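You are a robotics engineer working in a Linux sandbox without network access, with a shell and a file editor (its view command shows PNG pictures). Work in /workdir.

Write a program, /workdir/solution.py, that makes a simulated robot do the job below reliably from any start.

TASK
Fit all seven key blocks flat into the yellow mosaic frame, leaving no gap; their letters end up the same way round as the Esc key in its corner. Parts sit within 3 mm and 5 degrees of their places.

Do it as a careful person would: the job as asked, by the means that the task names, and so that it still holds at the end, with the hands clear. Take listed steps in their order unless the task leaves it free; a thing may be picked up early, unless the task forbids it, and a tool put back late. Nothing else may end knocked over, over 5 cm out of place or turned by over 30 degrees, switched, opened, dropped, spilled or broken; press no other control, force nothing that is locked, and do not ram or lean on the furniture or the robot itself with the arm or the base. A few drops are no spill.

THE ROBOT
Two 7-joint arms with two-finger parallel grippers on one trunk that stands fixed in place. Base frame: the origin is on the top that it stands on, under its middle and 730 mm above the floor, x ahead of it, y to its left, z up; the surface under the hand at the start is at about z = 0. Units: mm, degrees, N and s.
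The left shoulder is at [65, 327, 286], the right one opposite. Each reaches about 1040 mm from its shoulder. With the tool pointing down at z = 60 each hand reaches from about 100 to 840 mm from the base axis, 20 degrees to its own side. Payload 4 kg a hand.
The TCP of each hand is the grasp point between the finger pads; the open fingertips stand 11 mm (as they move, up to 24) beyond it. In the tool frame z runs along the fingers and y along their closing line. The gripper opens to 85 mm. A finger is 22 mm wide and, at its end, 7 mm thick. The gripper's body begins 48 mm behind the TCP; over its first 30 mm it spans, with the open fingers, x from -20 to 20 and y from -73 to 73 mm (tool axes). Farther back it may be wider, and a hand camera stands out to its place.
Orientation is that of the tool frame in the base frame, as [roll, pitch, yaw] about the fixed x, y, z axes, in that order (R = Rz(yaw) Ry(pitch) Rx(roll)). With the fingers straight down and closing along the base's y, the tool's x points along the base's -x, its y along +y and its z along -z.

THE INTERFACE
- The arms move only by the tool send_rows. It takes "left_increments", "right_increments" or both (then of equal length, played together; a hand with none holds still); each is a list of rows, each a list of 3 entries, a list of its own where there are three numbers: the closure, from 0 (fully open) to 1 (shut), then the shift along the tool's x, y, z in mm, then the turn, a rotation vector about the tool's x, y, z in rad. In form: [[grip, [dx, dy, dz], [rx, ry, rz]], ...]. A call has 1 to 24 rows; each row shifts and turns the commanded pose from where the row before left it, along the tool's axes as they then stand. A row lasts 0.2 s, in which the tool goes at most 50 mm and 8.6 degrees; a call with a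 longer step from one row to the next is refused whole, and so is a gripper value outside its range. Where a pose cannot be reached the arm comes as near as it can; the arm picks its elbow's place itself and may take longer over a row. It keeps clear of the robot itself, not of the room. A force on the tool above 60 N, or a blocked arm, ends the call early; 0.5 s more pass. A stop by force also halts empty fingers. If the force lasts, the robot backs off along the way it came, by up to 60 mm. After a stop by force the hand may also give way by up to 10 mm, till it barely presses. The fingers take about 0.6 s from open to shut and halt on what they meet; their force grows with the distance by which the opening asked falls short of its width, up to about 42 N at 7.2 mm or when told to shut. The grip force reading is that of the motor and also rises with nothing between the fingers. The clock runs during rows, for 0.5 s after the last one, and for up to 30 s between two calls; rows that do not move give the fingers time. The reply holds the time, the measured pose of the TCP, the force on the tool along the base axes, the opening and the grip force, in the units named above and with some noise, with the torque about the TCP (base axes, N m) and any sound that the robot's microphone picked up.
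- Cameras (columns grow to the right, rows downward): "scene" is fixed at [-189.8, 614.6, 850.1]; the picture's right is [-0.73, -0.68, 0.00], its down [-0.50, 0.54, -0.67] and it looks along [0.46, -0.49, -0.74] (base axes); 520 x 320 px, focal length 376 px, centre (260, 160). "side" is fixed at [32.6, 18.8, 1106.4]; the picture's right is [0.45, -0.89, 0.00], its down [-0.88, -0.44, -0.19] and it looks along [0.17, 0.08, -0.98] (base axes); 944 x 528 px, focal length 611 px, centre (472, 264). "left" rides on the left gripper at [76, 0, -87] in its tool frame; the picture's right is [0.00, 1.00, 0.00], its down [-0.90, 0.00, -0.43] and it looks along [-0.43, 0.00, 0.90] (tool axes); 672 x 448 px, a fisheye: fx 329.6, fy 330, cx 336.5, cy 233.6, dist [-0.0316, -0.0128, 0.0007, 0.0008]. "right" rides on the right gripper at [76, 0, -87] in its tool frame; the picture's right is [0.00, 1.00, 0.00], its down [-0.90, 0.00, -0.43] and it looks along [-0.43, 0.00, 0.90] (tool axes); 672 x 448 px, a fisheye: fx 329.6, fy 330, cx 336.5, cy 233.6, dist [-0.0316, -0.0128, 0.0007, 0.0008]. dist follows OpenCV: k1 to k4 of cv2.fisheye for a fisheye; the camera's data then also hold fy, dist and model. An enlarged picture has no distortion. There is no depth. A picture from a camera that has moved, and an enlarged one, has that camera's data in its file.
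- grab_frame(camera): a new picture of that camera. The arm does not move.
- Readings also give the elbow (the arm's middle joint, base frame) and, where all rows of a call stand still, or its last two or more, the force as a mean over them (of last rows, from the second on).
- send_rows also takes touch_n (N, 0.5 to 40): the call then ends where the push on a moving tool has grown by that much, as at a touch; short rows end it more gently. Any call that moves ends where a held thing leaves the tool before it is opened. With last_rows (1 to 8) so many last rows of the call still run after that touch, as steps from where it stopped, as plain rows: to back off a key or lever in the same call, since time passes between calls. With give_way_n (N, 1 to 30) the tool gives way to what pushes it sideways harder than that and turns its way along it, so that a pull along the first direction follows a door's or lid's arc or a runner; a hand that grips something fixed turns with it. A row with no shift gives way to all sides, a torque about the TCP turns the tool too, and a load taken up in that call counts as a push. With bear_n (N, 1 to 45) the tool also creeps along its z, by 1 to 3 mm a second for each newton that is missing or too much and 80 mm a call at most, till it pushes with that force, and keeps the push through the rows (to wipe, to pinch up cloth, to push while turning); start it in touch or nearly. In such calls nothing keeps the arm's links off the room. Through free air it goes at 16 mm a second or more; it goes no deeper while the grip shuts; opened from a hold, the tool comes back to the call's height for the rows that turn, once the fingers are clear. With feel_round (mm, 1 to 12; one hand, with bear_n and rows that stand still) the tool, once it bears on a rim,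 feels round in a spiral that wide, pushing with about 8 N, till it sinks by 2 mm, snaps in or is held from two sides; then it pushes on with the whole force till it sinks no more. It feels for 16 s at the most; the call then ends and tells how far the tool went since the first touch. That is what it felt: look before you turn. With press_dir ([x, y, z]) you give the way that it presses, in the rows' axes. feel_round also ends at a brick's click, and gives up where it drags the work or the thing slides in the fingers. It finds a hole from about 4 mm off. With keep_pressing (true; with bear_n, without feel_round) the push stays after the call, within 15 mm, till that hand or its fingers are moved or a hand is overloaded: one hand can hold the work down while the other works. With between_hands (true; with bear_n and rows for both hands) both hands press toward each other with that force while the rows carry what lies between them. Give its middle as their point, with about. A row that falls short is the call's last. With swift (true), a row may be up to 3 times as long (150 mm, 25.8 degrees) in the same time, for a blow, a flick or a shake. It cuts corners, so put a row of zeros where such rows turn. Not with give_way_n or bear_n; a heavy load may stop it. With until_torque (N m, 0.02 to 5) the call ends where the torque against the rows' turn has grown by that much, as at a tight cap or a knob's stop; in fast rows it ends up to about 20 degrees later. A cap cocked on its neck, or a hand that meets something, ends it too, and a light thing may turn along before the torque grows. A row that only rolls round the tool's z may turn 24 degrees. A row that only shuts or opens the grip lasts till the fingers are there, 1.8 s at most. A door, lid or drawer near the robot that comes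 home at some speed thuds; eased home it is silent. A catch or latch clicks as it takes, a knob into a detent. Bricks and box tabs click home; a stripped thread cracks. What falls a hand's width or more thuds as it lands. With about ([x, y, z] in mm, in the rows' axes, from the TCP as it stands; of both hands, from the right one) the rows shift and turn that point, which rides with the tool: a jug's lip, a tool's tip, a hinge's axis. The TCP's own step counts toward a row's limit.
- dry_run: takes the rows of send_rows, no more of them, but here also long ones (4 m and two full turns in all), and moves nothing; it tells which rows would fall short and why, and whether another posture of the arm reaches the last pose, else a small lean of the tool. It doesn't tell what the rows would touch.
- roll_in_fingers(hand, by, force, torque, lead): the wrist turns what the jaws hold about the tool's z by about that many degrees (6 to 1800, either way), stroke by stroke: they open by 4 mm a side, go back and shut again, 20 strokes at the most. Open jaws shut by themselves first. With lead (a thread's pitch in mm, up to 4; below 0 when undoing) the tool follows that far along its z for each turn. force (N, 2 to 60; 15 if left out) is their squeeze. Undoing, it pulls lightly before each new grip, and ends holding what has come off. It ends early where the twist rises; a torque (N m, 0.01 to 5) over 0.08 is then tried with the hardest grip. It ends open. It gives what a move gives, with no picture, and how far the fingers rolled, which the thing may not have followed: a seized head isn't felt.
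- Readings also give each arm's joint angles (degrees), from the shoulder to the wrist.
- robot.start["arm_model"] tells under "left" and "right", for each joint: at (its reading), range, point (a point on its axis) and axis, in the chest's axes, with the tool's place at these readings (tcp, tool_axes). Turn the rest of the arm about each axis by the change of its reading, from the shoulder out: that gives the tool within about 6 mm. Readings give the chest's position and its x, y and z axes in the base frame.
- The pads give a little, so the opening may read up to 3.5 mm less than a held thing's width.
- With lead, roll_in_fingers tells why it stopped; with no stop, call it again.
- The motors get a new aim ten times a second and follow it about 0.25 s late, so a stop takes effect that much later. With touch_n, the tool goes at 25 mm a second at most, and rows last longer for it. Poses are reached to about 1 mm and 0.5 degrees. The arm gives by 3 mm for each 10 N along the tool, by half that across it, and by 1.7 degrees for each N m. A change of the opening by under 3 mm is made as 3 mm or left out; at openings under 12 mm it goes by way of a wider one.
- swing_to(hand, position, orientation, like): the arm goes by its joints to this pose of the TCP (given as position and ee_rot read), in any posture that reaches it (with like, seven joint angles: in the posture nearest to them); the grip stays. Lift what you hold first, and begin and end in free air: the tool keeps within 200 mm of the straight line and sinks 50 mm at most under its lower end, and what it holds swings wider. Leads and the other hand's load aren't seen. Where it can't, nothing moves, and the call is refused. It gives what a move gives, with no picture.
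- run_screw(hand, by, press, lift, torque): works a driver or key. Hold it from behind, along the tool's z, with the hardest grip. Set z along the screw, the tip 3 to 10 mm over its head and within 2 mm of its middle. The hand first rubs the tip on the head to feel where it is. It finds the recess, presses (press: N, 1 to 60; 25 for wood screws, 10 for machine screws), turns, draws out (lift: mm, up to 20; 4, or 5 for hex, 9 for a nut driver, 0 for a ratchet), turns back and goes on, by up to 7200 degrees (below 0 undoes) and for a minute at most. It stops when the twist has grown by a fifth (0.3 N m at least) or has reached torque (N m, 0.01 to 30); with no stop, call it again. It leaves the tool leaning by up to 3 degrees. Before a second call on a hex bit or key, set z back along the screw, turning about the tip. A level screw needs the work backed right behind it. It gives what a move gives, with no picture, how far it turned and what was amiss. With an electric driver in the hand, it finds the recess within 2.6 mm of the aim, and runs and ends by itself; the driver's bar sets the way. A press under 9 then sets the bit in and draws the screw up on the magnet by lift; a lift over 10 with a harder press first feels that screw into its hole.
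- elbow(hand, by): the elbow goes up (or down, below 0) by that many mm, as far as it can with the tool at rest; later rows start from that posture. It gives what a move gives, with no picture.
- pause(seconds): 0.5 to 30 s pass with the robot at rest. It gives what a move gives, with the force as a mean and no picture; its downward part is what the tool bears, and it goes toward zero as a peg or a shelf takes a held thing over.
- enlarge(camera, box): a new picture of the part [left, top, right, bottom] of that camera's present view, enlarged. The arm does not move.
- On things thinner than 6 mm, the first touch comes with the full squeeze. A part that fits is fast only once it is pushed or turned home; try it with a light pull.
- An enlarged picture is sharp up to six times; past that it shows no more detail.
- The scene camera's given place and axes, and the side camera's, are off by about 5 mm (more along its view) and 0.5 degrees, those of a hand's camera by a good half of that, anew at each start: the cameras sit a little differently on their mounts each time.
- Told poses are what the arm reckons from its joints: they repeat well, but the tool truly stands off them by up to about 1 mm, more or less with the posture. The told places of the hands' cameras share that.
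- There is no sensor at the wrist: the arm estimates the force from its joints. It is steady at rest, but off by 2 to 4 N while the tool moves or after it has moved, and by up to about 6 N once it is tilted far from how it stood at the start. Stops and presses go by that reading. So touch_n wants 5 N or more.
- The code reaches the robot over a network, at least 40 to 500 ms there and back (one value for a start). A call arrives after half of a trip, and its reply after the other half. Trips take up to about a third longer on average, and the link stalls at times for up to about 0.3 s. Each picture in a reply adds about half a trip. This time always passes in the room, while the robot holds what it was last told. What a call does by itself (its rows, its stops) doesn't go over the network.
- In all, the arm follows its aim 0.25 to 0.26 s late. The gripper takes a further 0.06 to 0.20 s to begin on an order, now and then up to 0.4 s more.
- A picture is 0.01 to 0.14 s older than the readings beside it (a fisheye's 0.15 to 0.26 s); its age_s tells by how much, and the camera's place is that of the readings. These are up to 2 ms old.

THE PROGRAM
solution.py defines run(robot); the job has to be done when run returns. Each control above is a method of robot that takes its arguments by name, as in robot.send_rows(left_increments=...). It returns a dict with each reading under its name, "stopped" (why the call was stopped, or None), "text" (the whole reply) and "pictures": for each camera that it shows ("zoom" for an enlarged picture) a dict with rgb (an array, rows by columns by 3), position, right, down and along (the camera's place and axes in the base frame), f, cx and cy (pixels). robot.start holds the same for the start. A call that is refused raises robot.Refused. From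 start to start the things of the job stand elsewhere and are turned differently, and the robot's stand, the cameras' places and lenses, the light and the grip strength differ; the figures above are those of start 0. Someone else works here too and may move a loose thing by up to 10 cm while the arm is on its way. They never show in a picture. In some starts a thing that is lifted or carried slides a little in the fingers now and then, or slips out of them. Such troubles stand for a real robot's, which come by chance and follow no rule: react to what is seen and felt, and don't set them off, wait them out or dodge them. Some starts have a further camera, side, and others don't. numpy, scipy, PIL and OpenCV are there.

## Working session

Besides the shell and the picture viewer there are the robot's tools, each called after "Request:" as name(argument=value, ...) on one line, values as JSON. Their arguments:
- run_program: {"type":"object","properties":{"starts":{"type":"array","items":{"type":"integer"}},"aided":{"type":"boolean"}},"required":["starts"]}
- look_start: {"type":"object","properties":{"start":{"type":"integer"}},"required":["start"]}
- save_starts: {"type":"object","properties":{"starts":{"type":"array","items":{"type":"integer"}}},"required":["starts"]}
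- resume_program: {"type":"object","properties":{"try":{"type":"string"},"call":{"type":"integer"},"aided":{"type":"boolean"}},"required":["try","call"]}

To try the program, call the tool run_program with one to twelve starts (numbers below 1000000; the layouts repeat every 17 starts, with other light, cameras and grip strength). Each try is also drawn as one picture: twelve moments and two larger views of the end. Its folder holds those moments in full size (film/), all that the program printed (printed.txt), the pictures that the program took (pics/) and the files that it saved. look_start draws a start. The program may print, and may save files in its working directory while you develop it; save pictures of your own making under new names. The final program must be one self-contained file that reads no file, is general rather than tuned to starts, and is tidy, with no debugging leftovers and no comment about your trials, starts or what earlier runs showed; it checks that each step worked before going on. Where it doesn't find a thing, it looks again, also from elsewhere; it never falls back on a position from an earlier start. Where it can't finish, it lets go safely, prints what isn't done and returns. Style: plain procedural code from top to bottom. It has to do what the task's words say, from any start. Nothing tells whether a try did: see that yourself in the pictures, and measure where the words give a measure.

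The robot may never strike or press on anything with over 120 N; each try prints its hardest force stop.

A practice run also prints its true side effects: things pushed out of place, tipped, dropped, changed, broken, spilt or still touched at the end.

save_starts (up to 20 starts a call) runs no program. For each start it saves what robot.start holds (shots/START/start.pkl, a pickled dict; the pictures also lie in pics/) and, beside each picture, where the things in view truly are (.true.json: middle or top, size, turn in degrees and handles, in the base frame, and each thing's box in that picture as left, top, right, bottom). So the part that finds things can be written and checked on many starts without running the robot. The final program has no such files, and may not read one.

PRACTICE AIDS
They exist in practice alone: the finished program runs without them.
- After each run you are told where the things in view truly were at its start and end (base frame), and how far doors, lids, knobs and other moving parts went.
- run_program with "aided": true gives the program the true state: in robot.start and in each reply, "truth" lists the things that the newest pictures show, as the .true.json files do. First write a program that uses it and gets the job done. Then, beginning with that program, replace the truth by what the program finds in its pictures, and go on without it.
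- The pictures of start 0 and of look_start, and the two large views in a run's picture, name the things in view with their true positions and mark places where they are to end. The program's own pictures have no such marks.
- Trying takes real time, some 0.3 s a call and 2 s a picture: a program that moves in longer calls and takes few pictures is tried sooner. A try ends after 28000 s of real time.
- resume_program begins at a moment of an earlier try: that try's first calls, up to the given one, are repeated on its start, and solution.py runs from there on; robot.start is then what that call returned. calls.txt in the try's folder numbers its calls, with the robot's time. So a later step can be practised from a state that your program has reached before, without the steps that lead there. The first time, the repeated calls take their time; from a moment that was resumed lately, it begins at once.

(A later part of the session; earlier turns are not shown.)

```bash
cd /workdir; cat build.sh; wc -l src/*; cat src/a_poses.py src/b_shapes.py
```

```text
#!/bin/bash
cd /workdir/src
if [ "$1" = final ]; then cat [a-h]_*.py | grep -v '# dev$' > ../solution.py; else cat [a-h]_*.py z_dev.py > ../solution.py; fi
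cd /workdir && python -c "import solution" && wc -l solution.py
   72 src/a_poses.py
  148 src/b_shapes.py
  163 src/c_fit.py
  148 src/d_search.py
  179 src/e_motion.py
  221 src/f_look.py
  107 src/g_plan.py
  232 src/h_act.py
   31 src/z_dev.py
 1301 total
"""Fits the seven key blocks into the mosaic frame, working from the two hand cameras.

Things are located by fitting their shapes to the edges in enlarged pictures. Each block is taken by
its tall key, measured again in the fingers, lowered into its place by touch, and checked from above.
Units are mm, degrees and N; poses are 4 x 4 matrices in the base frame.
"""
import itertools

import cv2
import numpy as np
from numpy.linalg import inv, norm
from scipy.ndimage import gaussian_filter1d
from scipy.optimize import least_squares
from scipy.spatial import ConvexHull
from scipy.spatial.transform import Rotation

HANDS = ("left", "right")

state = {}


class Setback(Exception):
    """A step did not work."""


# ---------------------------------------------------------------- poses

def shift(x=0.0, y=0.0, z=0.0):
    pose = np.eye(4)
    pose[:3, 3] = x, y, z
    return pose


def turn(x=0.0, y=0.0, z=0.0):
    """The turn by a rotation vector."""
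    pose = np.eye(4)
    pose[:3, :3] = cv2.Rodrigues(np.radians([x, y, z]))[0]
    return pose


def turn_of(pose):
    return Rotation.from_matrix(pose[:3, :3]).as_rotvec(degrees=True)


def apply(pose, points):
    return np.asarray(points) @ pose[:3, :3].T + pose[:3, 3]


def heading(vector):
    return np.degrees(np.arctan2(vector[1], vector[0]))


def wrap(angle):
    return (angle + 180.0) % 360.0 - 180.0


def tilt_of(pose):
    return np.degrees(np.arccos(np.clip(pose[2, 2], -1, 1)))


def facing(direction):
    """The least turn that makes the z axis point along the direction."""
    axis = np.array([-direction[1], direction[0], 0])
    return turn(*axis / max(norm(axis), 1e-9) * heading([direction[2], norm(axis)]))


def level(pose, height):
    """The pose laid flat at that height."""
    return shift(pose[0, 3], pose[1, 3], height) @ turn(z=heading(pose[:, 0]))


DOWN = turn(x=180)


# ---------------------------------------------------------------- shapes

# The one tiling with all letters upright: (column, row) of each block's keys in the frame, the tall key
# first. The Esc key is at (0, 0).
LAYOUT = {
    "blue": [(4, 0), (2, 0), (3, 0), (5, 0), (5, 1)],
    "red": [(2, 1), (1, 0), (1, 1), (3, 1), (2, 2)],
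    "green": [(1, 3), (0, 1), (0, 2), (1, 2), (1, 4)],
    "grey": [(0, 5), (0, 3), (0, 4), (1, 5), (2, 5)],
    "black": [(5, 3), (5, 2), (4, 3), (5, 4), (5, 5)],
    "orange": [(3, 4), (2, 4), (4, 4), (3, 5), (4, 5)],
    "cream": [(3, 2), (4, 1), (4, 2), (2, 3), (3, 3)],
}
PITCH = 19.05
# Square cross-sections as (half width, height).
BASE_BOTTOM, BASE_TOP = (9.25, 0.5), (9.25, 8.15)
LOW_CAP = [(8.62, 8.15), (6.72, 17.4)]
TALL_CAP = [(8.62, 8.15), (7.85, 15.5), (7.85, 30.8), (7.28, 32.65)]
FRAME_HALF, WELL_HALF, WELL_FLOOR, ESC_OFFSET = 79.45, 57.79, 10.48, 48.0
WELL_TOP, RIM = (WELL_HALF, 19.68), (59.38, 21.35)
SQUARE = np.array([[1, 1], [-1, 1], [-1, -1], [1, -1]])


def ring(centre, half, z):
    return np.column_stack([centre + SQUARE * half, np.full(4, z)])


def ring_edges(corners):
    return list(zip(corners, np.roll(corners, -1, axis=0)))


def planes_of(lower, upper):
    """The six planes (outward normal, offset) of the solid between two rings."""
    sides = np.cross(np.roll(lower, -1, axis=0) - lower, upper - lower)
    normals = np.vstack([sides / norm(sides, axis=1, keepdims=True), [[0, 0, -1], [0, 0, 1]]])
    points = np.vstack([lower, lower[:1], upper[:1]])
    return np.column_stack([normals, -(normals * points).sum(axis=1)])


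def make_model(solids, edges=None, spacing=4.0):
    """A shape as convex solids, with points spread along its edges."""
    if edges is None:
        edges = [edge for lower, upper in solids for edge in ring_edges(lower) + ring_edges(upper) + list(zip(lower, upper))]
    points, tangents = [], []
    for start, end in edges:
        count = max(1, round(norm(end - start) / spacing))
        points += [start + (end - start) * (k + 0.5) / count for k in range(count)]
        tangents += [(end - start) / norm(end - start)] * count
    return dict(planes=np.array([planes_of(*solid) for solid in solids]), corners=np.array(solids).reshape(-1, 3),
                points=np.array(points), tangents=np.array(tangents))


def key_cap(centre, sections):
    rings = [ring(centre, half, z) for half, z in sections]
    solids = list(zip(rings, rings[1:]))
    slopes = [edge for lower, upper in solids[:2] for edge in zip(lower, upper)]
    return solids, ring_edges(rings[0]) + ring_edges(rings[-1]) + slopes


def block_model(name, spacing):
    """A block about the middle of its tall key's underside: x to the right, y up the letters."""
    cells = [(column - LAYOUT[name][0][0], LAYOUT[name][0][1] - row) for column, row in LAYOUT[name]]
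    keys = np.multiply(cells, PITCH)
    solids, edges, paint = [], [], []
    for cell, centre in zip(cells, keys):
        sections = TALL_CAP if cell == (0, 0) else LOW_CAP
        cap_solids, cap_edges = key_cap(centre, sections)
        joined = np.array([[(cell[0] + x, cell[1]) in cells, (cell[0], cell[1] + y) in cells] for x, y in SQUARE])
        lower, upper = (ring(centre, np.where(joined, PITCH - half, half), z) for half, z in (BASE_BOTTOM, BASE_TOP))
        solids += cap_solids + [(lower, upper)]
        edges += cap_edges + [edge for k, edge in enumerate(zip(lower, upper)) if not joined[k].any()]
        edges += [edge for k, edge in enumerate(ring_edges(lower)) if not joined[k, (k + 1) % 2]]
        paint += list(ring(centre, 5.3, sections[-1][1])) + [sum(edge) / 2 for edge in ring_edges(ring(centre, 8.2, 13))]
    model = make_model(solids, edges, spacing)
    model.update(keys=keys, paint=np.array(paint), parts=norm(model["points"][:, None, :2] - keys, axis=2).argmin(axis=1))
    return model


def frame_model():
    """The frame about the middle of its underside, with the Esc key at -x, +y."""
    esc = np.array([-ESC_OFFSET, ESC_OFFSET])
    solids, edges = key_cap(esc, [(half, WELL_FLOOR + z) for half, z in LOW_CAP])
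    solids.append([ring(esc, half, WELL_FLOOR + z) for half, z in (BASE_BOTTOM, BASE_TOP)])
    solids.append([ring(0, FRAME_HALF, 0), ring(0, FRAME_HALF, WELL_FLOOR)])
    for yaw, sections in itertools.product((0, 90, 180, 270), (((WELL_HALF, 0), WELL_TOP), (WELL_TOP, RIM))):
        solids.append([apply(turn(z=yaw), ring([(FRAME_HALF + inner) / 2, 0], [(FRAME_HALF - inner) / 2, FRAME_HALF], z))
                       for inner, z in sections])
    for half, z in ((FRAME_HALF, 0), (FRAME_HALF, RIM[1]), RIM, WELL_TOP, (WELL_HALF, WELL_FLOOR)):
        edges += ring_edges(ring(0, half, z))
    model = make_model(solids, edges)
    model.update(parts=np.int_(abs(model["points"][:, :2] - esc).max(axis=1) < 9))
    return model


def fingertip(opening):
    """How far the fingertips stand beyond the TCP."""
    return np.interp(opening, [17, 30, 43, 60, 85], [24.3, 23.6, 22.3, 19.3, 11.2])


def finger_solids(opening):
    """The pads, their brackets, the links and the palm, in the tool frame."""
    tip, pad = fingertip(opening), opening / 2
    solids = [[ring(0, [40, 48], -130), ring(0, [20, 40], -48)]]
    for side, sections in itertools.product((-1, 1), (
            ((11, pad, pad + 7.5, tip - 38), (11, pad, pad + 7.5, tip)),
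            ((13.5, pad + 1, pad + 24, tip - 60), (13.5, pad + 1, pad + 14, tip - 11)),
            ((20, 5, 73, -78), (15, pad + 5, pad + 32, tip - 42)))):
        solids.append([ring([0, side * (near + far) / 2], [half, (far - near) / 2], z) for half, near, far, z in sections])
    return solids


def hand_model(opening):
    """The fingers with the wrist and what is mounted on it."""
    mounted = [[ring([x, 0], half, back), ring([x, 0], half, front)] for x, half, back, front in (
        (0, 46, -340, -130), (55, [25, 48], -160, -115), (72, [28, 16], -115, -80), (-52, [14, 22], -115, -68))]
    return make_model(finger_solids(opening) + mounted, spacing=5.0)


FULL_OPENING, TAKING_OPENING, LEAVING_OPENING, KEY_WIDTH = 85.0, 32.0, 23.0, 2 * TALL_CAP[1][0]
BLOCKS = {name: block_model(name, 3.0) for name in LAYOUT}
COARSE_BLOCKS = {name: block_model(name, 6.0) for name in LAYOUT}
FRAME = frame_model()
GRIPPER = {opening: hand_model(opening) for opening in (FULL_OPENING, TAKING_OPENING, LEAVING_OPENING)}


def middle_of(model, pose):
    return apply(pose, model["corners"].mean(axis=0))


def lowest_of(model, pose):
    return apply(pose, model["corners"])[:, 2].min()


def gap_between(model, pose, other):
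    return norm(apply(pose, model["corners"]) - apply(other, model["corners"]), axis=1).max()


def touching(model, pose, other, other_pose, margin):
    """Whether two shapes come nearer to each other than the margin."""
    relative = inv(other_pose) @ pose
    for points, solid in ((apply(relative, model["points"]), other), (apply(inv(relative), other["points"]), model)):
        points = points[((points > solid["corners"].min(axis=0) - margin)
                         & (points < solid["corners"].max(axis=0) + margin)).all(axis=1)]
        if (solid["planes"][..., :3] @ points.T + solid["planes"][..., 3:] < margin).all(axis=1).any():
            return True
    return False
```

```bash
cd /workdir; cat src/c_fit.py src/d_search.py src/z_dev.py
```

```text
# ---------------------------------------------------------------- fitting a shape to a picture

# A small change of a pose is a shift and a turn; the turn counts as the way that a point goes at LEVER mm.
LEVER = 30.0
ANY_CHANGE = np.eye(6)
FLAT_CHANGE = ANY_CHANGE[:, [0, 1, 2, 5]]


def make_view(picture, correction=np.eye(4)):
    """A picture with its camera: the pose as told, and as corrected."""
    told = shift(*picture["position"])
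    told[:3, :3] = Rotation.from_matrix(np.column_stack([picture["right"], picture["down"], picture["along"]])).as_matrix()
    return dict(told=told, camera=told @ correction, image=picture["rgb"].astype(np.float32), blurred={},
                focal=np.array([picture["f"], picture.get("fy", picture["f"])]),
                centre=np.array([picture["cx"], picture["cy"]]), fisheye=picture.get("dist"))


def project(view, points):
    """Pixel indices (column, row) of points."""
    local = apply(inv(view["camera"]), points)
    if view["fisheye"] is None:
        flat = local[..., :2] / np.maximum(local[..., 2:], 1.0)
    else:
        radius = norm(local[..., :2], axis=-1, keepdims=True) + 1e-9
        angle = np.arctan2(radius, local[..., 2:])
        flat = local[..., :2] / radius * angle * np.polyval([*view["fisheye"][::-1], 1], angle ** 2)
    return flat * view["focal"] + view["centre"] - 0.5


def pixels_per_mm(view, point):
    return view["focal"][0] / norm(point - view["camera"][:3, 3])


def in_picture(view, pixels):
    return ((pixels > 4) & (pixels < np.array(view["image"].shape[1::-1]) - 4)).all(axis=-1)


def sample(view, pixels, blur):
    """The colours at a two-dimensional array of pixels, blurred by about so many pixels."""
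    grade = max(0, round(2 * np.log2(blur / 0.7)))
    if grade not in view["blurred"]:
        view["blurred"][grade] = cv2.GaussianBlur(view["image"], (0, 0), 0.7 * 2 ** (grade / 2))
    return cv2.remap(view["blurred"][grade], pixels.astype(np.float32), None, cv2.INTER_LINEAR,
                     borderMode=cv2.BORDER_REPLICATE)


def hidden(points, eye, planes, slack):
    """Which points one of the solids, shrunk by the slack, hides from the eye."""
    normals = np.float32(planes[..., :3].reshape(-1, 3))
    depth = normals @ np.float32(points.T) + np.float32(planes[..., 3].reshape(-1, 1) + slack)
    slope = normals @ np.float32(eye - points).T + np.float32(1e-9)
    crossing = (-depth / slope).reshape(len(planes), 6, len(points))
    entering = (slope < 0).reshape(crossing.shape)
    enter = np.where(entering, crossing, 0).max(axis=1)
    leave = np.where(entering, 1, crossing).min(axis=1)
    return (np.maximum(enter, 0) < leave).any(axis=0)


def visible(view, model, pose, points, blockers):
    """The indices of those of the model's points that the picture shows."""
    eye = view["camera"][:3, 3]
    index = np.flatnonzero(in_picture(view, project(view, apply(pose, points)))
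                           & ~hidden(points, apply(inv(pose), eye), model["planes"], 0.15))
    return index[~hidden(apply(pose, points[index]), eye, blockers, -0.4)]


def edge_slopes(view, model, pose, blockers):
    """The visible edge points, and how a small change of the pose moves them across their edges."""
    index = visible(view, model, pose, model["points"], blockers)
    points, middle = apply(pose, model["points"][index]), middle_of(model, pose)
    pixels = project(view, points)
    along = project(view, points + model["tangents"][index] @ pose[:3, :3].T) - pixels
    keep = norm(along, axis=1) > 0.3 * pixels_per_mm(view, middle)
    index, points, pixels, along = index[keep], points[keep], pixels[keep], along[keep]
    normals = along[:, ::-1] * [1, -1] / norm(along, axis=1, keepdims=True)
    pull = np.stack([((project(view, points + step) - pixels) * normals).sum(axis=1) for step in np.eye(3)], axis=1)
    return index, (pixels, normals, along), np.hstack([pull, np.cross(points - middle, pull) / LEVER])


def edge_profiles(view, edges, step, count):
    """For each edge point and each step across its edge: the contrast, and the strength of an edge there."""
    pixels, normals, along = edges
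    across = pixels[:, None] + np.arange(-count - 3, count + 4)[:, None] * step * normals[:, None]
    colours = sum(sample(view, across + k * along[:, None], step) for k in (-1.2, -0.6, 0, 0.6, 1.2)) / 5
    contrast = norm(colours[:, 4:] - colours[:, :-4], axis=2) / (norm(colours[:, 2:-2], axis=2) + 60)
    middle = contrast[:, 1:-1]
    peak = (middle >= contrast[:, :-2]) & (middle > contrast[:, 2:])
    return contrast, peak * middle ** 2 / (middle ** 2 + 0.05 ** 2)


def changed(model, pose, change):
    middle = middle_of(model, pose)
    return shift(*middle + change[:3]) @ turn(*np.degrees(change[3:] / LEVER)) @ shift(*-middle) @ pose


def fit_pose(view, model, pose, blockers, free=ANY_CHANGE, reaches=(1.2, 0.8, 0.5)):
    """Pull the model's edges onto the picture's. Gives the pose and its support: the share of edges met,
    on the whole and in the weakest part."""
    scale = pixels_per_mm(view, middle_of(model, pose))
    for reach in np.maximum(np.repeat(reaches, 2) * scale, 1.8):
        index, edges, slopes = edge_slopes(view, model, pose, blockers)
        if len(index) < 30:
            return pose, 0.0
        step = max(0.6, reach / 7)
        count = int(np.ceil(reach / step))
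        steps, rows = np.arange(-count, count + 1) * step, np.arange(len(index))
        contrast, strength = edge_profiles(view, edges, step, count)
        best = (strength * (1 + np.minimum(contrast[:, 1:-1], 0.4)) * np.exp(-(steps / reach) ** 2)).argmax(axis=1)
        before, peak, after = (contrast[rows, best + k] for k in range(3))
        between = (before - after) / np.minimum(2 * (before + after) - 4 * peak, -1e-6)
        misses = offsets = steps[best] + step * np.clip(between, -0.5, 0.5)
        strength, slopes = strength[rows, best], slopes @ free
        for _ in range(4):
            weighted = slopes.T * strength / (1 + (misses / (0.35 * reach)) ** 2) ** 2
            change = np.linalg.solve(weighted @ slopes + 0.01 * scale ** 2 * np.eye(len(weighted)), weighted @ offsets)
            misses = offsets - slopes @ change
        pose = changed(model, pose, free @ change)
    met = strength * np.exp(-(misses / max(0.4 * scale, 1.2)) ** 2)
    parts = model["parts"][index]
    by_part = (np.bincount(parts, met) + 4 * met.mean()) / (np.bincount(parts) + 4)
    return pose, (met.mean() + by_part.min()) / 2


def rival_poses(view, model, pose, blockers, free):
    """Other poses nearby that meet many edges, found by a swarm that climbs the edges' strength."""
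    index, edges, slopes = edge_slopes(view, model, pose, blockers)
    if len(index) < 30:
        return []
    scale = pixels_per_mm(view, middle_of(model, pose))
    step = max(0.6, 0.2 * scale)
    reach, rows = int(6 * scale / step), np.arange(len(index))
    strength = edge_profiles(view, edges, step, reach)[1]
    slopes = slopes @ free / step
    basis = inv(np.linalg.cholesky(slopes.T @ slopes / len(rows) + 0.01 * np.eye(slopes.shape[1]))).T
    slopes = slopes @ basis
    swarm = np.random.default_rng(0).normal(0, reach / 4 / np.sqrt(len(basis)), (400, len(basis)))
    for width in (3.0, 2.0, 1.3):
        hills = np.minimum(gaussian_filter1d(strength, width) * width * 2.5, 1)
        rise = np.gradient(hills, axis=1)
        for _ in range(8):
            columns = np.clip(swarm @ slopes.T + reach + 0.5, 0, 2 * reach).astype(int)
            swarm += 2 * width ** 2 * rise[rows, columns] @ slopes / len(rows)
    leaders = []
    for member in swarm[np.argsort(-hills[rows, columns].sum(axis=1))]:
        if len(leaders) < 3 and all(norm(member - leader) > 1.5 for leader in leaders):
            leaders.append(member)
    return [changed(model, pose, free @ basis @ leader) for leader in leaders]


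def best_fit(view, model, poses, blockers, free=ANY_CHANGE):
    """The best fit at or near any of the poses, and its support."""
    fits = sorted((fit_pose(view, model, pose, blockers, free) for pose in poses), key=lambda fit: -fit[1])
    best, seeds = fits[0], [pose for pose, _ in fits[:2]]
    for _ in range(4):
        rivals = [fit_pose(view, model, rival, blockers, free, (0.8, 0.5))
                  for seed in seeds for rival in rival_poses(view, model, seed, blockers, free)]
        last, best = best, max(rivals + [best], key=lambda fit: fit[1])
        if best[1] < last[1] + 0.01:
            break
        seeds = [best[0]]
    return best


# ---------------------------------------------------------------- telling a block in any attitude

# Red less green and green less blue, over the brightness; black, grey and cream are all plain.
TINTS = {"red": (0.56, 0.04), "orange": (0.41, 0.2), "green": (-0.3, 0.3), "blue": (-0.12, -0.2), "plain": (0.07, 0.09)}
DIRECTIONS, CELL, HALF_CELLS, LEEWAY = 12, 1.5, 56, 16


def has_colour(view, name, pose, blockers):
    model = BLOCKS[name]
    points = model["paint"][visible(view, model, pose, model["paint"], blockers)]
    if len(points) < 3:
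        return False
    colours = sample(view, project(view, apply(pose, points))[None], 1)[0]
    tint = np.median(-np.diff(colours, axis=1) / (colours.max(axis=1, keepdims=True) + 20), axis=0)
    return min(TINTS, key=lambda kind: norm(tint - TINTS[kind])) == (name if name in TINTS else "plain")


def edge_tensor(colours):
    """Each cell's squared contrast, and the same times the cosine and sine of twice its direction."""
    light = norm(colours, axis=2, keepdims=True) + 60
    across, down = (cv2.Sobel(colours, -1, *order, scale=0.25) / light for order in ((1, 0), (0, 1)))
    return [part.sum(axis=2) for part in (across ** 2 + down ** 2, across ** 2 - down ** 2, 2 * across * down)]


def edge_maps(view, plane):
    """How much edge of each direction there is in the cells of a square patch of the plane."""
    steps = (np.arange(3 * (2 * HALF_CELLS + 1)) - 3 * HALF_CELLS - 1) * CELL / 3
    pixels = project(view, apply(plane, np.stack(np.meshgrid(steps, steps, [0]), axis=-1)[:, :, 0]))
    patch = sample(view, pixels, 0.3 * pixels_per_mm(view, plane[:3, 3]))
    total, cosine, sine = (cv2.GaussianBlur(part, (0, 0), 1.0) for part in edge_tensor(patch))
    strength = np.hypot(cosine, sine) / (total + 0.05 ** 2) * in_picture(view, pixels)
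    maps = [strength * np.exp(-5 - 5 * np.cos(np.arctan2(sine, cosine) - 2 * np.pi * k / DIRECTIONS)) for k in range(DIRECTIONS)]
    maps = np.array([cv2.GaussianBlur(cv2.dilate(one, np.ones((3, 3))), (0, 0), 1.5)[1::3, 1::3] for one in maps])
    return np.uint8(100 + 150 * (maps - 0.6 * maps.mean(axis=0)))


def sphere_points(count):
    heights = 1 - (2 * np.arange(count) + 1) / count
    angles = np.arange(count) * np.pi * (3 - np.sqrt(5))
    return np.column_stack([np.sqrt(1 - heights ** 2) * np.cos(angles), np.sqrt(1 - heights ** 2) * np.sin(angles), heights])


def likely_poses(view, name, spot, upright):
    """The few poses of the block near the spot, upright or else, whose edges agree best with the picture."""
    model = COARSE_BLOCKS[name]
    middle, ray = model["corners"].mean(axis=0), spot - view["camera"][:3, 3]
    plane = shift(*spot) @ facing(ray)
    size = 2 * LEEWAY + 1
    windows = np.lib.stride_tricks.sliding_window_view(edge_maps(view, plane), (size, size), axis=(1, 2))
    rolls = np.arange(0, 360, 6)
    spins = np.exp(1j * np.radians(rolls))
    found = []
    for direction in sphere_points(340):
        aspect = inv(facing(direction)) @ shift(*-middle)
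        up = (complex(*aspect[:2, 2]) * spins * complex(*plane[2, :2]).conjugate()).real + aspect[2, 2] * plane[2, 2]
        wanted = (up > np.cos(np.radians(30))) == upright
        if not wanted.any():
            continue
        seen = ~hidden(model["points"], middle - direction * norm(ray), model["planes"], 0.15)
        ends = apply(aspect, [model["points"][seen], (model["points"] + model["tangents"])[seen]])
        flat = (ends[..., 0] + 1j * ends[..., 1]) / (1 + ends[..., 2] / norm(ray))
        long = abs(flat[1] - flat[0]) > 0.45
        cells, angles = flat[0, long] / CELL, np.angle(flat[1] - flat[0], deg=True)[long]
        for roll, spin in zip(rolls[wanted], spins[wanted]):
            rows, columns = (np.clip(np.round(part).astype(int) + HALF_CELLS - LEEWAY, 0, windows.shape[1] - 1)
                             for part in ((cells * spin).imag, (cells * spin).real))
            directions = np.round((angles + roll) * DIRECTIONS / 180).astype(int) % DIRECTIONS
            scores = windows[directions, rows, columns].sum(axis=0, dtype=np.uint16)
            found.append((int(scores.max()) - 115 * len(cells), scores.argmax(), roll, aspect))
    poses = []
    for _, best, roll, aspect in sorted(found, key=lambda entry: -entry[0])[:200]:
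        row, column = divmod(best, size)
        pose = plane @ shift((column - LEEWAY) * CELL, (row - LEEWAY) * CELL) @ turn(z=roll) @ aspect
        if len(poses) < 5 and all(gap_between(model, pose, other) > 7 for other in poses):
            poses.append(pose)
    return poses


def at_rest(model, pose):
    """The pose tipped onto the nearest face of its hull."""
    faces = ConvexHull(model["corners"]).equations[:, :3] @ pose[:3, :3].T
    middle = middle_of(model, pose)
    return shift(*middle) @ inv(facing(-faces[faces[:, 2].argmin()])) @ shift(*-middle) @ pose


# ---------------------------------------------------------------- maps of the table, from wide pictures

MAP_CELL, MAP_HEIGHT = 2.5, 20.0
MAP_GRID = np.stack(np.meshgrid(np.arange(-100, 950, MAP_CELL), np.arange(-900, 900, MAP_CELL), [MAP_HEIGHT],
                                indexing="ij"), axis=-1)[:, :, 0]


def map_cell(points):
    return np.int32(np.round((points[..., :2] - MAP_GRID[0, 0, :2]) / MAP_CELL))


def shrunk(mask, radius):
    return cv2.distanceTransform(np.uint8(mask), cv2.DIST_L2, 3) * MAP_CELL > radius


def table_map(view):
    """The picture laid out on the table, and which of its cells the camera really saw."""
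    pixels, rays = project(view, MAP_GRID), apply(inv(view["camera"]), MAP_GRID)
    fingers = hidden(MAP_GRID[::4, ::4].reshape(-1, 3), view["camera"][:3, 3], view["fingers"], -3)
    fingers = fingers.reshape(pixels[::4, ::4].shape[:2]).repeat(4, axis=0).repeat(4, axis=1)
    return sample(view, pixels, 0.7), shrunk(in_picture(view, pixels) & (rays[..., 2] > 0.62 * norm(rays, axis=2)) & ~fingers, 6)


def covered_by(view, corners):
    """The cells of the map that a thing with these corners covers in the view, with a border."""
    eye = view["camera"][:3, 3]
    cells = map_cell(eye + (corners - eye) * (eye[2] - MAP_HEIGHT) / np.maximum(eye[2] - corners[:, 2:], 40))
    cover = cv2.fillConvexPoly(np.zeros(MAP_GRID.shape[:2], np.uint8), cv2.convexHull(cells[:, ::-1].copy()), 1)
    return ~shrunk(cover == 0, 10)


def frame_guess(colours, seen):
    """Where a yellow square ring shows best in the map, but for quarter turns."""
    red, green, blue = np.moveaxis(colours, 2, 0)
    yellow = np.float32((np.minimum(red, green) - blue) / (np.maximum(red, green) + 20))
    yellow[~seen] = np.median(yellow[seen])
    steps = np.arange(-54, 55) * MAP_CELL
    square = np.stack(np.meshgrid(steps, steps, [0], indexing="ij"), axis=-1)[:, :, 0]
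    guesses = []
    for yaw in range(0, 90, 5):
        beyond = abs(apply(turn(z=-yaw), square)).max(axis=2) - (FRAME_HALF + RIM[0]) / 2
        rim, inside, outside = (cv2.filter2D(yellow, -1, np.float32(band / band.sum()))
                                for band in (abs(beyond) < 8, abs(beyond + 19) < 6, abs(beyond - 21) < 7))
        score = rim - np.maximum(inside, outside)
        guesses.append((score.max(), shift(*MAP_GRID.reshape(-1, 3)[score.argmax(), :2]) @ turn(z=yaw)))
    return max(guesses, key=lambda guess: guess[0])[1]


def busiest_spot(colours, unexplained, whole):
    """The middle of the patch where edges of two directions lie densest, as on a key block; or None."""
    parts = edge_tensor(colours)
    total, cosine, sine = (cv2.GaussianBlur(part * unexplained / (parts[0] + 0.15 ** 2), (0, 0), 3) for part in parts)
    busy = cv2.GaussianBlur(total - np.hypot(cosine, sine), (0, 0), 4)
    peak = np.unravel_index((busy * whole).argmax(), busy.shape)
    if busy[peak] < 0.21:
        return None
    spot = MAP_GRID[peak]
    for _ in range(3):
        patch = (norm(MAP_GRID - spot, axis=2) < 48) & (busy > 0.4 * busy[peak])
        spot = MAP_GRID[patch].mean(axis=0)
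    return spot


import pickle, time, traceback
np.set_printoptions(precision=2, suppress=True, linewidth=250)
DEV = {}
def fmt(x):
    if isinstance(x, (float, np.floating)): return '%.2f' % x
    if isinstance(x, tuple): return '(' + ' '.join(map(fmt, x)) + ')'
    return str(x)
def log(*a):
    if 'log' in DEV: print('%.1f' % state['reading']['clock'], *map(fmt, a), file=DEV['log'], flush=True)
def six(p): return np.array([*p[:3, 3], *turn_of(p)])
def show(h, n, options):
    r = state['reading']
    log('  >', h[0], n, ','.join(options), np.array(r[h + '_position']).round(), 'err', tool_pose(h)[:3, 3] - state['aim'][h][:3, 3], 'q', np.array(r[h + '_joint angles']).astype(int),
        'F', r[h + '_wrist_force'], 'w', r[h + '_gripper_width'], (r['stopped'] or '')[:110])
def keep(hand, picture, view):
    if 'views' not in DEV: return
    p = dict(picture); p['png'] = cv2.imencode('.jpg', p.pop('rgb'), [cv2.IMWRITE_JPEG_QUALITY, 98, cv2.IMWRITE_JPEG_SAMPLING_FACTOR, cv2.IMWRITE_JPEG_SAMPLING_FACTOR_444])[1]
    tag = '/'.join(f.name for f in traceback.extract_stack()[-5:-2])
    log('PIC', len(DEV['views']), tag)
    DEV['views'].append(dict(tag=tag, hand=hand, p=p, tool=tool_pose(hand), reading={k: v for k, v in state['reading'].items() if k not in ('pictures', 'arm_model')},
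        state={k: pickle.loads(pickle.dumps(state[k])) for k in ('frame', 'loose', 'placed', 'load', 'correction', 'room', 'shoulder', 'posts')}))
plain_run = run
def run(robot):
    DEV.update(log=open('log.txt', 'w'), views=[]); t0 = time.time(); c0 = time.process_time()
    try:
        plain_run(robot)
    finally:
        log('real', time.time() - t0, 'cpu', time.process_time() - c0)
        pickle.dump(DEV['views'], open('views.pkl', 'wb'))
```

```bash
cd /workdir; cat src/e_motion.py src/f_look.py
```

```text
# ---------------------------------------------------------------- moving the arms

UPPER_ARM, FOREARM, WRIST_TO_TCP = 421.0, 314.3, 309.5
CARRY_HEIGHT = 58.0
TOUCH = 8.0


def tool_pose(hand):
    pose = shift(*state["reading"][hand + "_position"])
    pose[:3, :3] = Rotation.from_euler("xyz", state["reading"][hand + "_ee_rot"], degrees=True).as_matrix()
    return pose


def wrist_of(hand, tool):
    """The wrist, seen from the shoulder."""
    return apply(tool, [0, 0, -WRIST_TO_TCP]) - state["shoulder"][hand]


def posture(hand, tool):
    """The joint angles that give this tool pose with the elbow up."""
    wrist = wrist_of(hand, tool)
    elbow = np.arccos(np.clip((wrist @ wrist - UPPER_ARM ** 2 - FOREARM ** 2) / (2 * UPPER_ARM * FOREARM), -1, 1))
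    raised = heading([wrist[2], norm(wrist[:2])]) - heading([UPPER_ARM + FOREARM * np.cos(elbow), FOREARM * np.sin(elbow)])
    rest = inv(turn(z=heading(wrist)) @ turn(y=raised + np.degrees(elbow))) @ tool @ turn(z=180)
    roll, bend, spin = heading(rest[:2, 2]), tilt_of(rest), heading([-rest[2, 0], rest[2, 1]])
    if abs(roll) > 90:
        roll, bend, spin = wrap(roll + 180), -bend, wrap(spin + 180)
    side = 1 if hand == "left" else -1
    return np.array([-side * heading(wrist), raised, 0, np.degrees(elbow), side * roll, bend, side * spin])


def to_polar(hand, tool):
    """Bearing and distance of the wrist from the shoulder, height of the TCP, two leans and the tool's spin."""
    wrist = wrist_of(hand, tool)
    upright = turn(z=-heading(wrist)) @ tool @ DOWN
    lean = facing(upright[:3, 2])
    return np.array([heading(wrist), norm(wrist[:2]), tool[2, 3], *turn_of(lean)[:2], heading((inv(lean) @ upright)[:, 0])])


def from_polar(hand, polar):
    bearing, distance, height, lean_x, lean_y, spin = polar
    tool = (shift(*state["shoulder"][hand]) @ turn(z=bearing) @ shift(x=distance)
            @ turn(lean_x, lean_y) @ turn(z=spin) @ DOWN @ shift(z=WRIST_TO_TCP))
    tool[2, 3] = height
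    return tool


def lifted(tool, load=None):
    """The tool pose, raised till the hand and its load (name, pose in the tool frame) clear all on the table."""
    lowest = lowest_of(GRIPPER[TAKING_OPENING], tool)
    if load is not None:
        lowest = min(lowest, lowest_of(BLOCKS[load[0]], tool @ load[1]))
    return shift(z=max(0.0, CARRY_HEIGHT - lowest)) @ tool


def line(start, goal, step=42.0):
    """Poses along the straight way, a row apart."""
    way, twist = goal[:3, 3] - start[:3, 3], turn_of(inv(start) @ goal)
    count = int(max(norm(way) / step, norm(twist) / 7.5)) + 1
    return [shift(*way * k / count) @ start @ turn(*twist * k / count) for k in range(1, count + 1)]


def arc(hand, start, goal, load=None):
    """Poses along a way round the shoulder, clear of the table, that keeps the last joint off its limits."""
    first, last = to_polar(hand, start), to_polar(hand, goal)
    count = 1
    while True:
        poses = [lifted(from_polar(hand, polar), load) for polar in np.linspace(first, last, count + 1)]
        if all(len(line(*pair)) == 1 for pair in zip(poses, poses[1:])):
            return line(start, poses[0]) + poses[1:]
        count += 1 + count // 8


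def rows_of(hand, start, poses):
    steps = [inv(before) @ after for before, after in zip([start] + poses, poses)]
    closure = 1 - state["opening"][hand] / FULL_OPENING
    return {hand + "_increments": [[closure, step[:3, 3].tolist(), np.radians(turn_of(step)).tolist()] for step in steps]}


def follow(hand, poses, **options):
    """Send the hand through the poses and let it come to rest; tells whether it went all the way."""
    poses = poses + poses[-1:]
    for first in range(0, len(poses), 24):
        part = poses[first:first + 24]
        state["reading"] = state["robot"].send_rows(**rows_of(hand, state["aim"][hand], part), **options)
        state["aim"][hand] = part[-1]
        error = inv(part[-1]) @ tool_pose(hand)
        show(hand, len(part), options)  # dev
        if state["reading"]["stopped"] or norm(error[:3, 3]) > 10 or norm(turn_of(error)) > 3:
            state["aim"][hand] = tool_pose(hand)
            return False
    return True


def can_follow(hand, poses):
    """Whether the robot itself finds the way open."""
    stride = len(poses) // 24 + 1
    try:
        reply = state["robot"].dry_run(**rows_of(hand, state["aim"][hand], poses[::-stride][::-1]))
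    except state["robot"].Refused as refusal:  # dev
        log("dry run refused", refusal); return True  # dev
    except state["robot"].Refused:
        return True
    log("dry run", reply["text"][:200])  # dev
    return "fall short" not in reply["text"]


def move(hand, poses):
    if not follow(hand, poses):
        raise Setback(state["reading"]["stopped"] or "the arm fell short")


def travel(hand, goal):
    move(hand, arc(hand, state["aim"][hand], goal, state["load"]))


def rise(hand):
    move(hand, line(state["aim"][hand], lifted(state["aim"][hand], state["load"])))


def feel_to(hand, goal):
    """Go slowly to the goal from where the tool is measured to be; tells whether it came there untouched."""
    state["aim"][hand] = tool_pose(hand)
    return follow(hand, line(state["aim"][hand], goal, 4.0), touch_n=TOUCH)


def set_opening(hand, opening):
    state["opening"][hand] = opening
    move(hand, [state["aim"][hand]])


def straighten(hand):
    """Bring the arm into its elbow-up posture with the tool where it is."""
    tool = state["aim"][hand]
    angles = Rotation.from_matrix(tool[:3, :3]).as_euler("xyz", degrees=True)
    state["reading"] = state["robot"].swing_to(hand=hand, position=tool[:3, 3].tolist(), orientation=angles.tolist(),
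                                               like=posture(hand, tool).tolist())
    show(hand, "swing", {})  # dev
    if state["reading"]["stopped"]:
        state["aim"][hand] = tool_pose(hand)
        raise Setback(state["reading"]["stopped"])


def strain(hand, tool):
    """How awkward a tool pose is for the arm; infinite out of reach, at the robot's body or toward the walls."""
    reach, spin = norm(wrist_of(hand, tool)), abs(to_polar(hand, tool)[5])
    bend = posture(hand, tool)[5]
    corners = apply(tool, GRIPPER[TAKING_OPENING]["corners"])[:, :2]
    if (not 252 < reach < 725 or spin > 168 or abs(bend) > 110
            or (state["room"] is not None and (corners @ state["room"][:, :2].T + state["room"][:, 2]).max() > 150)
            or min(norm(corners - post, axis=1).min() for post in state["posts"]) < 60):
        return np.inf
    return max(0, 280 - reach) / 4 + max(0, reach - 680) / 4 + max(0, spin - 140) / 4 + max(0, 5 - bend) / 4


def view_pose(hand, target, spin, height):
    """A tool pose from which the camera sees the target past the fingers."""
    bearing = heading(target - state["shoulder"][hand])
    options = [(abs(lean) + abs(tried - spin) / 10 + abs(side) / 20,
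                shift(*target) @ turn(z=bearing + side) @ turn(y=lean) @ turn(z=tried - side) @ DOWN @ shift(-15, 0, -height))
               for lean in (0, 8, -8, 16, -16, 26, -26) for side in (0, 60, -60) for tried in (spin, 0, 90, -90, 135, -135)]
    cost, tool = min(((cost + strain(hand, tool), tool) for cost, tool in options), key=lambda option: option[0])
    if cost == np.inf:
        raise Setback("the place is out of reach")
    return tool


def spin_of(hand):
    return to_polar(hand, state["aim"][hand])[5]


def park(hand):
    """Take the hand up and out of the other one's way."""
    away_from = [state["shoulder"][other] for other in HANDS if other != hand]
    away_from += [] if state["frame"] is None else [state["frame"][:3, 3]]
    options = [from_polar(hand, [bearing, 280, 470, 0, 0, np.clip(spin_of(hand), -135, 135)]) for bearing in range(-60, 61, 15)]
    travel(hand, max(options, key=lambda tool: min(norm(tool[:2, 3] - point[:2]) for point in away_from) - strain(hand, tool)))


# ---------------------------------------------------------------- looking

LEAST_SUPPORT, SURE_SUPPORT = 0.42, 0.6


def place_of(name):
    column, row = LAYOUT[name][0]
    return state["frame"] @ shift((column - 2.5) * PITCH, (2.5 - row) * PITCH, WELL_FLOOR)


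def known_things(but=None):
    """The shapes and poses of the frame and the blocks, as far as they are known."""
    things = {name: (BLOCKS[name], pose) for name, pose in state["loose"].items()}
    things.update({name: (BLOCKS[name], place_of(name)) for name in state["placed"]})
    if state["frame"] is not None:
        things["frame"] = FRAME, state["frame"]
    return [thing for name, thing in things.items() if name != but]


def blockers(view, name, spot):
    """The solids that may hide parts of the named thing at that spot."""
    near = [model["planes"] @ inv(pose) for model, pose in known_things(name) if norm(pose[:2, 3] - spot[:2]) < 130]
    return np.concatenate([view["fingers"], view["load"], *near])


def hand_view(hand, picture):
    view = make_view(picture, state["correction"].get(hand, np.eye(4)))
    fingers = [planes_of(*solid) for solid in finger_solids(state["reading"][hand + "_gripper_width"])]
    view.update(fingers=np.array(fingers) @ inv(tool_pose(hand)), load=np.zeros((0, 6, 4)))
    if state["load"] is not None:
        view["load"] = BLOCKS[state["load"][0]]["planes"] @ inv(tool_pose(hand) @ state["load"][1])
    keep(hand, picture, view)  # dev
    return view


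def wide_view(hand):
    return hand_view(hand, state["robot"].grab_frame(camera=hand)["pictures"][hand])


def close_view(hand, spot, radius):
    """An enlarged picture of what lies within the radius of the spot."""
    camera = tool_pose(hand) @ state["mount"][hand] @ state["correction"].get(hand, np.eye(4))
    lens = dict(state["lens"][hand], camera=camera)
    size = np.array(lens["image"].shape[1::-1])
    half = lens["focal"][0] * np.arctan(radius / norm(spot - camera[:3, 3]))
    pixel = np.clip(project(lens, spot), 0, size)
    box = np.clip([pixel - half, pixel + half], 0, size).astype(int).ravel().tolist()
    return hand_view(hand, state["robot"].enlarge(camera=hand, box=box)["pictures"]["zoom"])


def fit_frame(view, guess, free, turns=(0,)):
    """The frame's pose near the guess or one of its turns, or None."""
    cover = blockers(view, "frame", guess[:3, 3])
    rough = fit_pose(view, FRAME, guess, cover, free, (7, 5, 3, 2))[0]
    pose, support = best_fit(view, FRAME, [start @ turn(z=angle) for start in (guess, rough) for angle in turns], cover, free)
    log("frame", support, six(inv(guess) @ pose))  # dev
    return pose if support > LEAST_SUPPORT and abs(pose[2, 3]) < 25 and tilt_of(pose) < 5 else None


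def find_frame(hand, colours, seen):
    """Look for the frame in a map. Its Esc key tells its way round, or else its last pose when there are keys in it."""
    guess, turns = frame_guess(colours, seen), (0, 90, 180, 270)
    if state["placed"]:
        guess = min((guess @ turn(z=angle) for angle in turns), key=lambda pose: norm(turn_of(inv(pose) @ state["frame"])))
        turns = (0,)
    pose = fit_frame(close_view(hand, guess[:3, 3], 135), guess, ANY_CHANGE, turns)
    if pose is not None:
        state["frame"] = level(pose, 0)
    return pose is not None


def track_frame(hand):
    """Bring the frame's pose up to date; gives the view, or None if the frame has been moved."""
    view = close_view(hand, state["frame"][:3, 3], 135)
    pose = fit_frame(view, state["frame"], FLAT_CHANGE)
    if pose is None:
        if not find_frame(hand, *table_map(wide_view(hand))):
            state["frame_lost"] = True
            raise Setback("the frame is not where it was")
        return None
    moved, state["frame"] = gap_between(FRAME, level(pose, 0), state["frame"]), level(pose, 0)
    return view if moved < 12 else None


def calibrate(hand):
    """Find how the camera sits on the hand, from three sides of the frame."""
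    sights = []
    side = np.copysign(1, spin_of(hand))
    for spin in (120 * side, 0, -120 * side):
        travel(hand, view_pose(hand, state["frame"][:3, 3], spin, 150))
        view = close_view(hand, state["frame"][:3, 3], 140)
        pose = fit_frame(view, state["frame"], ANY_CHANGE)
        if pose is None:
            state["frame_lost"] = True
            raise Setback("the frame is not where it was")
        sights.append((view["told"], inv(view["camera"]) @ pose))

    def misses(guess):
        correction, frame = shift(*guess[:3]) @ turn(*guess[3:6]), shift(*guess[6:8]) @ turn(z=guess[8])
        errors = [inv(frame) @ told @ correction @ sight for told, sight in sights]
        return np.concatenate([guess[:3] / 3, guess[3:6] / 0.4] + [[*error[:3, 3] / 0.5, *turn_of(error) / 0.1] for error in errors])

    result = least_squares(misses, [0] * 6 + [*state["frame"][:2, 3], heading(state["frame"][:, 0])])
    log("calibration", result.x, result.fun[6:])  # dev
    state["frame"] = shift(*result.x[6:8]) @ turn(z=result.x[8])
    if abs(result.fun[6:]).max() > 5:
        raise Setback("the views of the frame do not agree")
    state["correction"][hand] = shift(*result.x[:3]) @ turn(*result.x[3:6])


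def engage(hand):
    """Make this hand the one that works, with the other out of its way."""
    if state["active"] != hand:
        park(HANDS[hand == "left"])
        state["active"] = hand


def find_block(view, names, spot, expected=()):
    """Which of the named blocks lies near the spot: (name, pose, support), or None."""
    found = [(None, None, LEAST_SUPPORT)]
    for upright in (True, False):
        for name in names:
            model, cover = BLOCKS[name], blockers(view, name, spot)
            poses = [pose for pose in likely_poses(view, name, spot, upright) + list(expected) if has_colour(view, name, pose, cover)]
            if poses:
                pose, support = best_fit(view, model, poses + [at_rest(model, poses[0])], cover)
                free = not any(touching(model, pose, BLOCKS[other], place_of(other), -3) for other in state["placed"])
                log("   try", name, upright, support, free, lowest_of(model, pose))  # dev
                if free and -20 < lowest_of(model, pose) < 50 and has_colour(view, name, pose, cover):
                    found.append((name, pose, support))
        best = max(found, key=lambda entry: entry[2])
        if best[2] > SURE_SUPPORT:
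            break
    log("found", best[0], best[2], spot, best[0] and (middle_of(BLOCKS[best[0]], best[1]), heading(best[1][:, 0]), tilt_of(best[1])))  # dev
    return best if best[0] else None


def missing_blocks():
    return [name for name in LAYOUT if name not in state["placed"] and name not in state["loose"]]


def scan(hand):
    """Look for all that is missing in a wide picture."""
    view = wide_view(hand)
    colours, seen = table_map(view)
    state["plain"] |= seen & (cv2.GaussianBlur(edge_tensor(colours)[0], (0, 0), 1) < 0.1 ** 2)
    if state["frame_lost"] and find_frame(hand, colours, seen):
        state["frame_lost"] = False
    eye = view["camera"][:3, 3]
    whole = shrunk(seen, 30) & (norm(MAP_GRID - eye, axis=2) < 1.6 * eye[2])
    unexplained = seen & (MAP_GRID[..., 0] > 0)
    for corners in ([apply(pose, model["corners"]) for model, pose in known_things()]
                    + [np.vstack([ring(post, 45, 0), ring(post, 45, 150)]) for post in state["posts"]]):
        unexplained &= ~covered_by(view, corners)
    for _ in range(10):
        spot = busiest_spot(colours, unexplained, whole) if missing_blocks() else None
        if spot is None:
            break
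        found = find_block(close_view(hand, spot, 72), [name for name in LAYOUT if name not in state["placed"]], spot)
        unexplained &= norm(MAP_GRID - spot, axis=2) > 30
        if found and (found[0] not in state["loose"] or found[2] > SURE_SUPPORT):
            state["loose"][found[0]] = found[1]
            unexplained &= ~covered_by(view, apply(found[1], BLOCKS[found[0]]["corners"]))


def comb_frame(hand, name):
    """Look for a block on and in the frame, where it does not stand out."""
    travel(hand, view_pose(hand, state["frame"][:3, 3], spin_of(hand), 220))
    view = close_view(hand, state["frame"][:3, 3], 135)
    spots = [apply(state["frame"], [x, y, 35]) for x, y in itertools.product((-72, -24, 24, 72), repeat=2)]
    found = [entry for entry in (find_block(view, [name], spot) for spot in spots) if entry]
    if found:
        state["loose"][name] = max(found, key=lambda entry: entry[2])[1]


def nearest_hand(spot):
    return min(HANDS, key=lambda hand: norm(spot[:2] - state["shoulder"][hand][:2]) - 120 * (hand == state["active"]))


def search(name=None):
    """Look from one place after another till the frame and the named block are known."""
    first = state["frame"] if state["frame_lost"] else state["last_seen"].get(name)
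    lookouts = [] if first is None else [(first[:3, 3] * [1, 1, 0], 250)]
    lookouts += [(site, 360) for site in state["sites"]]
    for count, ((spot, height), spin) in enumerate(itertools.product(lookouts, (70, -110))):
        if not state["frame_lost"] and name not in missing_blocks():
            return
        hand = nearest_hand(spot)
        try:
            engage(hand)
            state["opening"][hand] = FULL_OPENING
            travel(hand, view_pose(hand, spot, spin, height))
            scan(hand)
            if count == 1 and name in missing_blocks() and not state["frame_lost"]:
                comb_frame(hand, name)
        except Setback as setback:  # dev
            log("search", setback)  # dev
        except Setback:
            continue
    if state["frame_lost"] or name in missing_blocks():
        raise Setback("the frame is not to be found" if state["frame_lost"] else "it is not to be found")


def survey():
    """Look over the table with both hands, and note the room that is known to be free of walls."""
    for hand in HANDS:
        polar = to_polar(hand, state["aim"][hand])
        move(hand, line(state["aim"][hand], from_polar(hand, [polar[0], np.clip(polar[1], 300, 400), 400, 0, 0, np.clip(polar[5], -160, 160)])))
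        straighten(hand)
        state["sites"].append(state["aim"][hand][:3, 3] * [1, 1, 0])
    sides = {hand: np.copysign(1, spin_of(hand)) for hand in HANDS}
    for spin, hand in itertools.product((150, -30, -120, 60), HANDS):
        if state["frame_lost"] or missing_blocks():
            travel(hand, from_polar(hand, [*to_polar(hand, state["aim"][hand])[:5], spin * sides[hand]]))
            scan(hand)
    things = [pose[:3, 3] * [1, 1, 0] for _, pose in known_things()]
    if len(things) > 3:
        state["room"] = ConvexHull([point[:2] for point in things + state["posts"]]).equations
    state["sites"] += things
```

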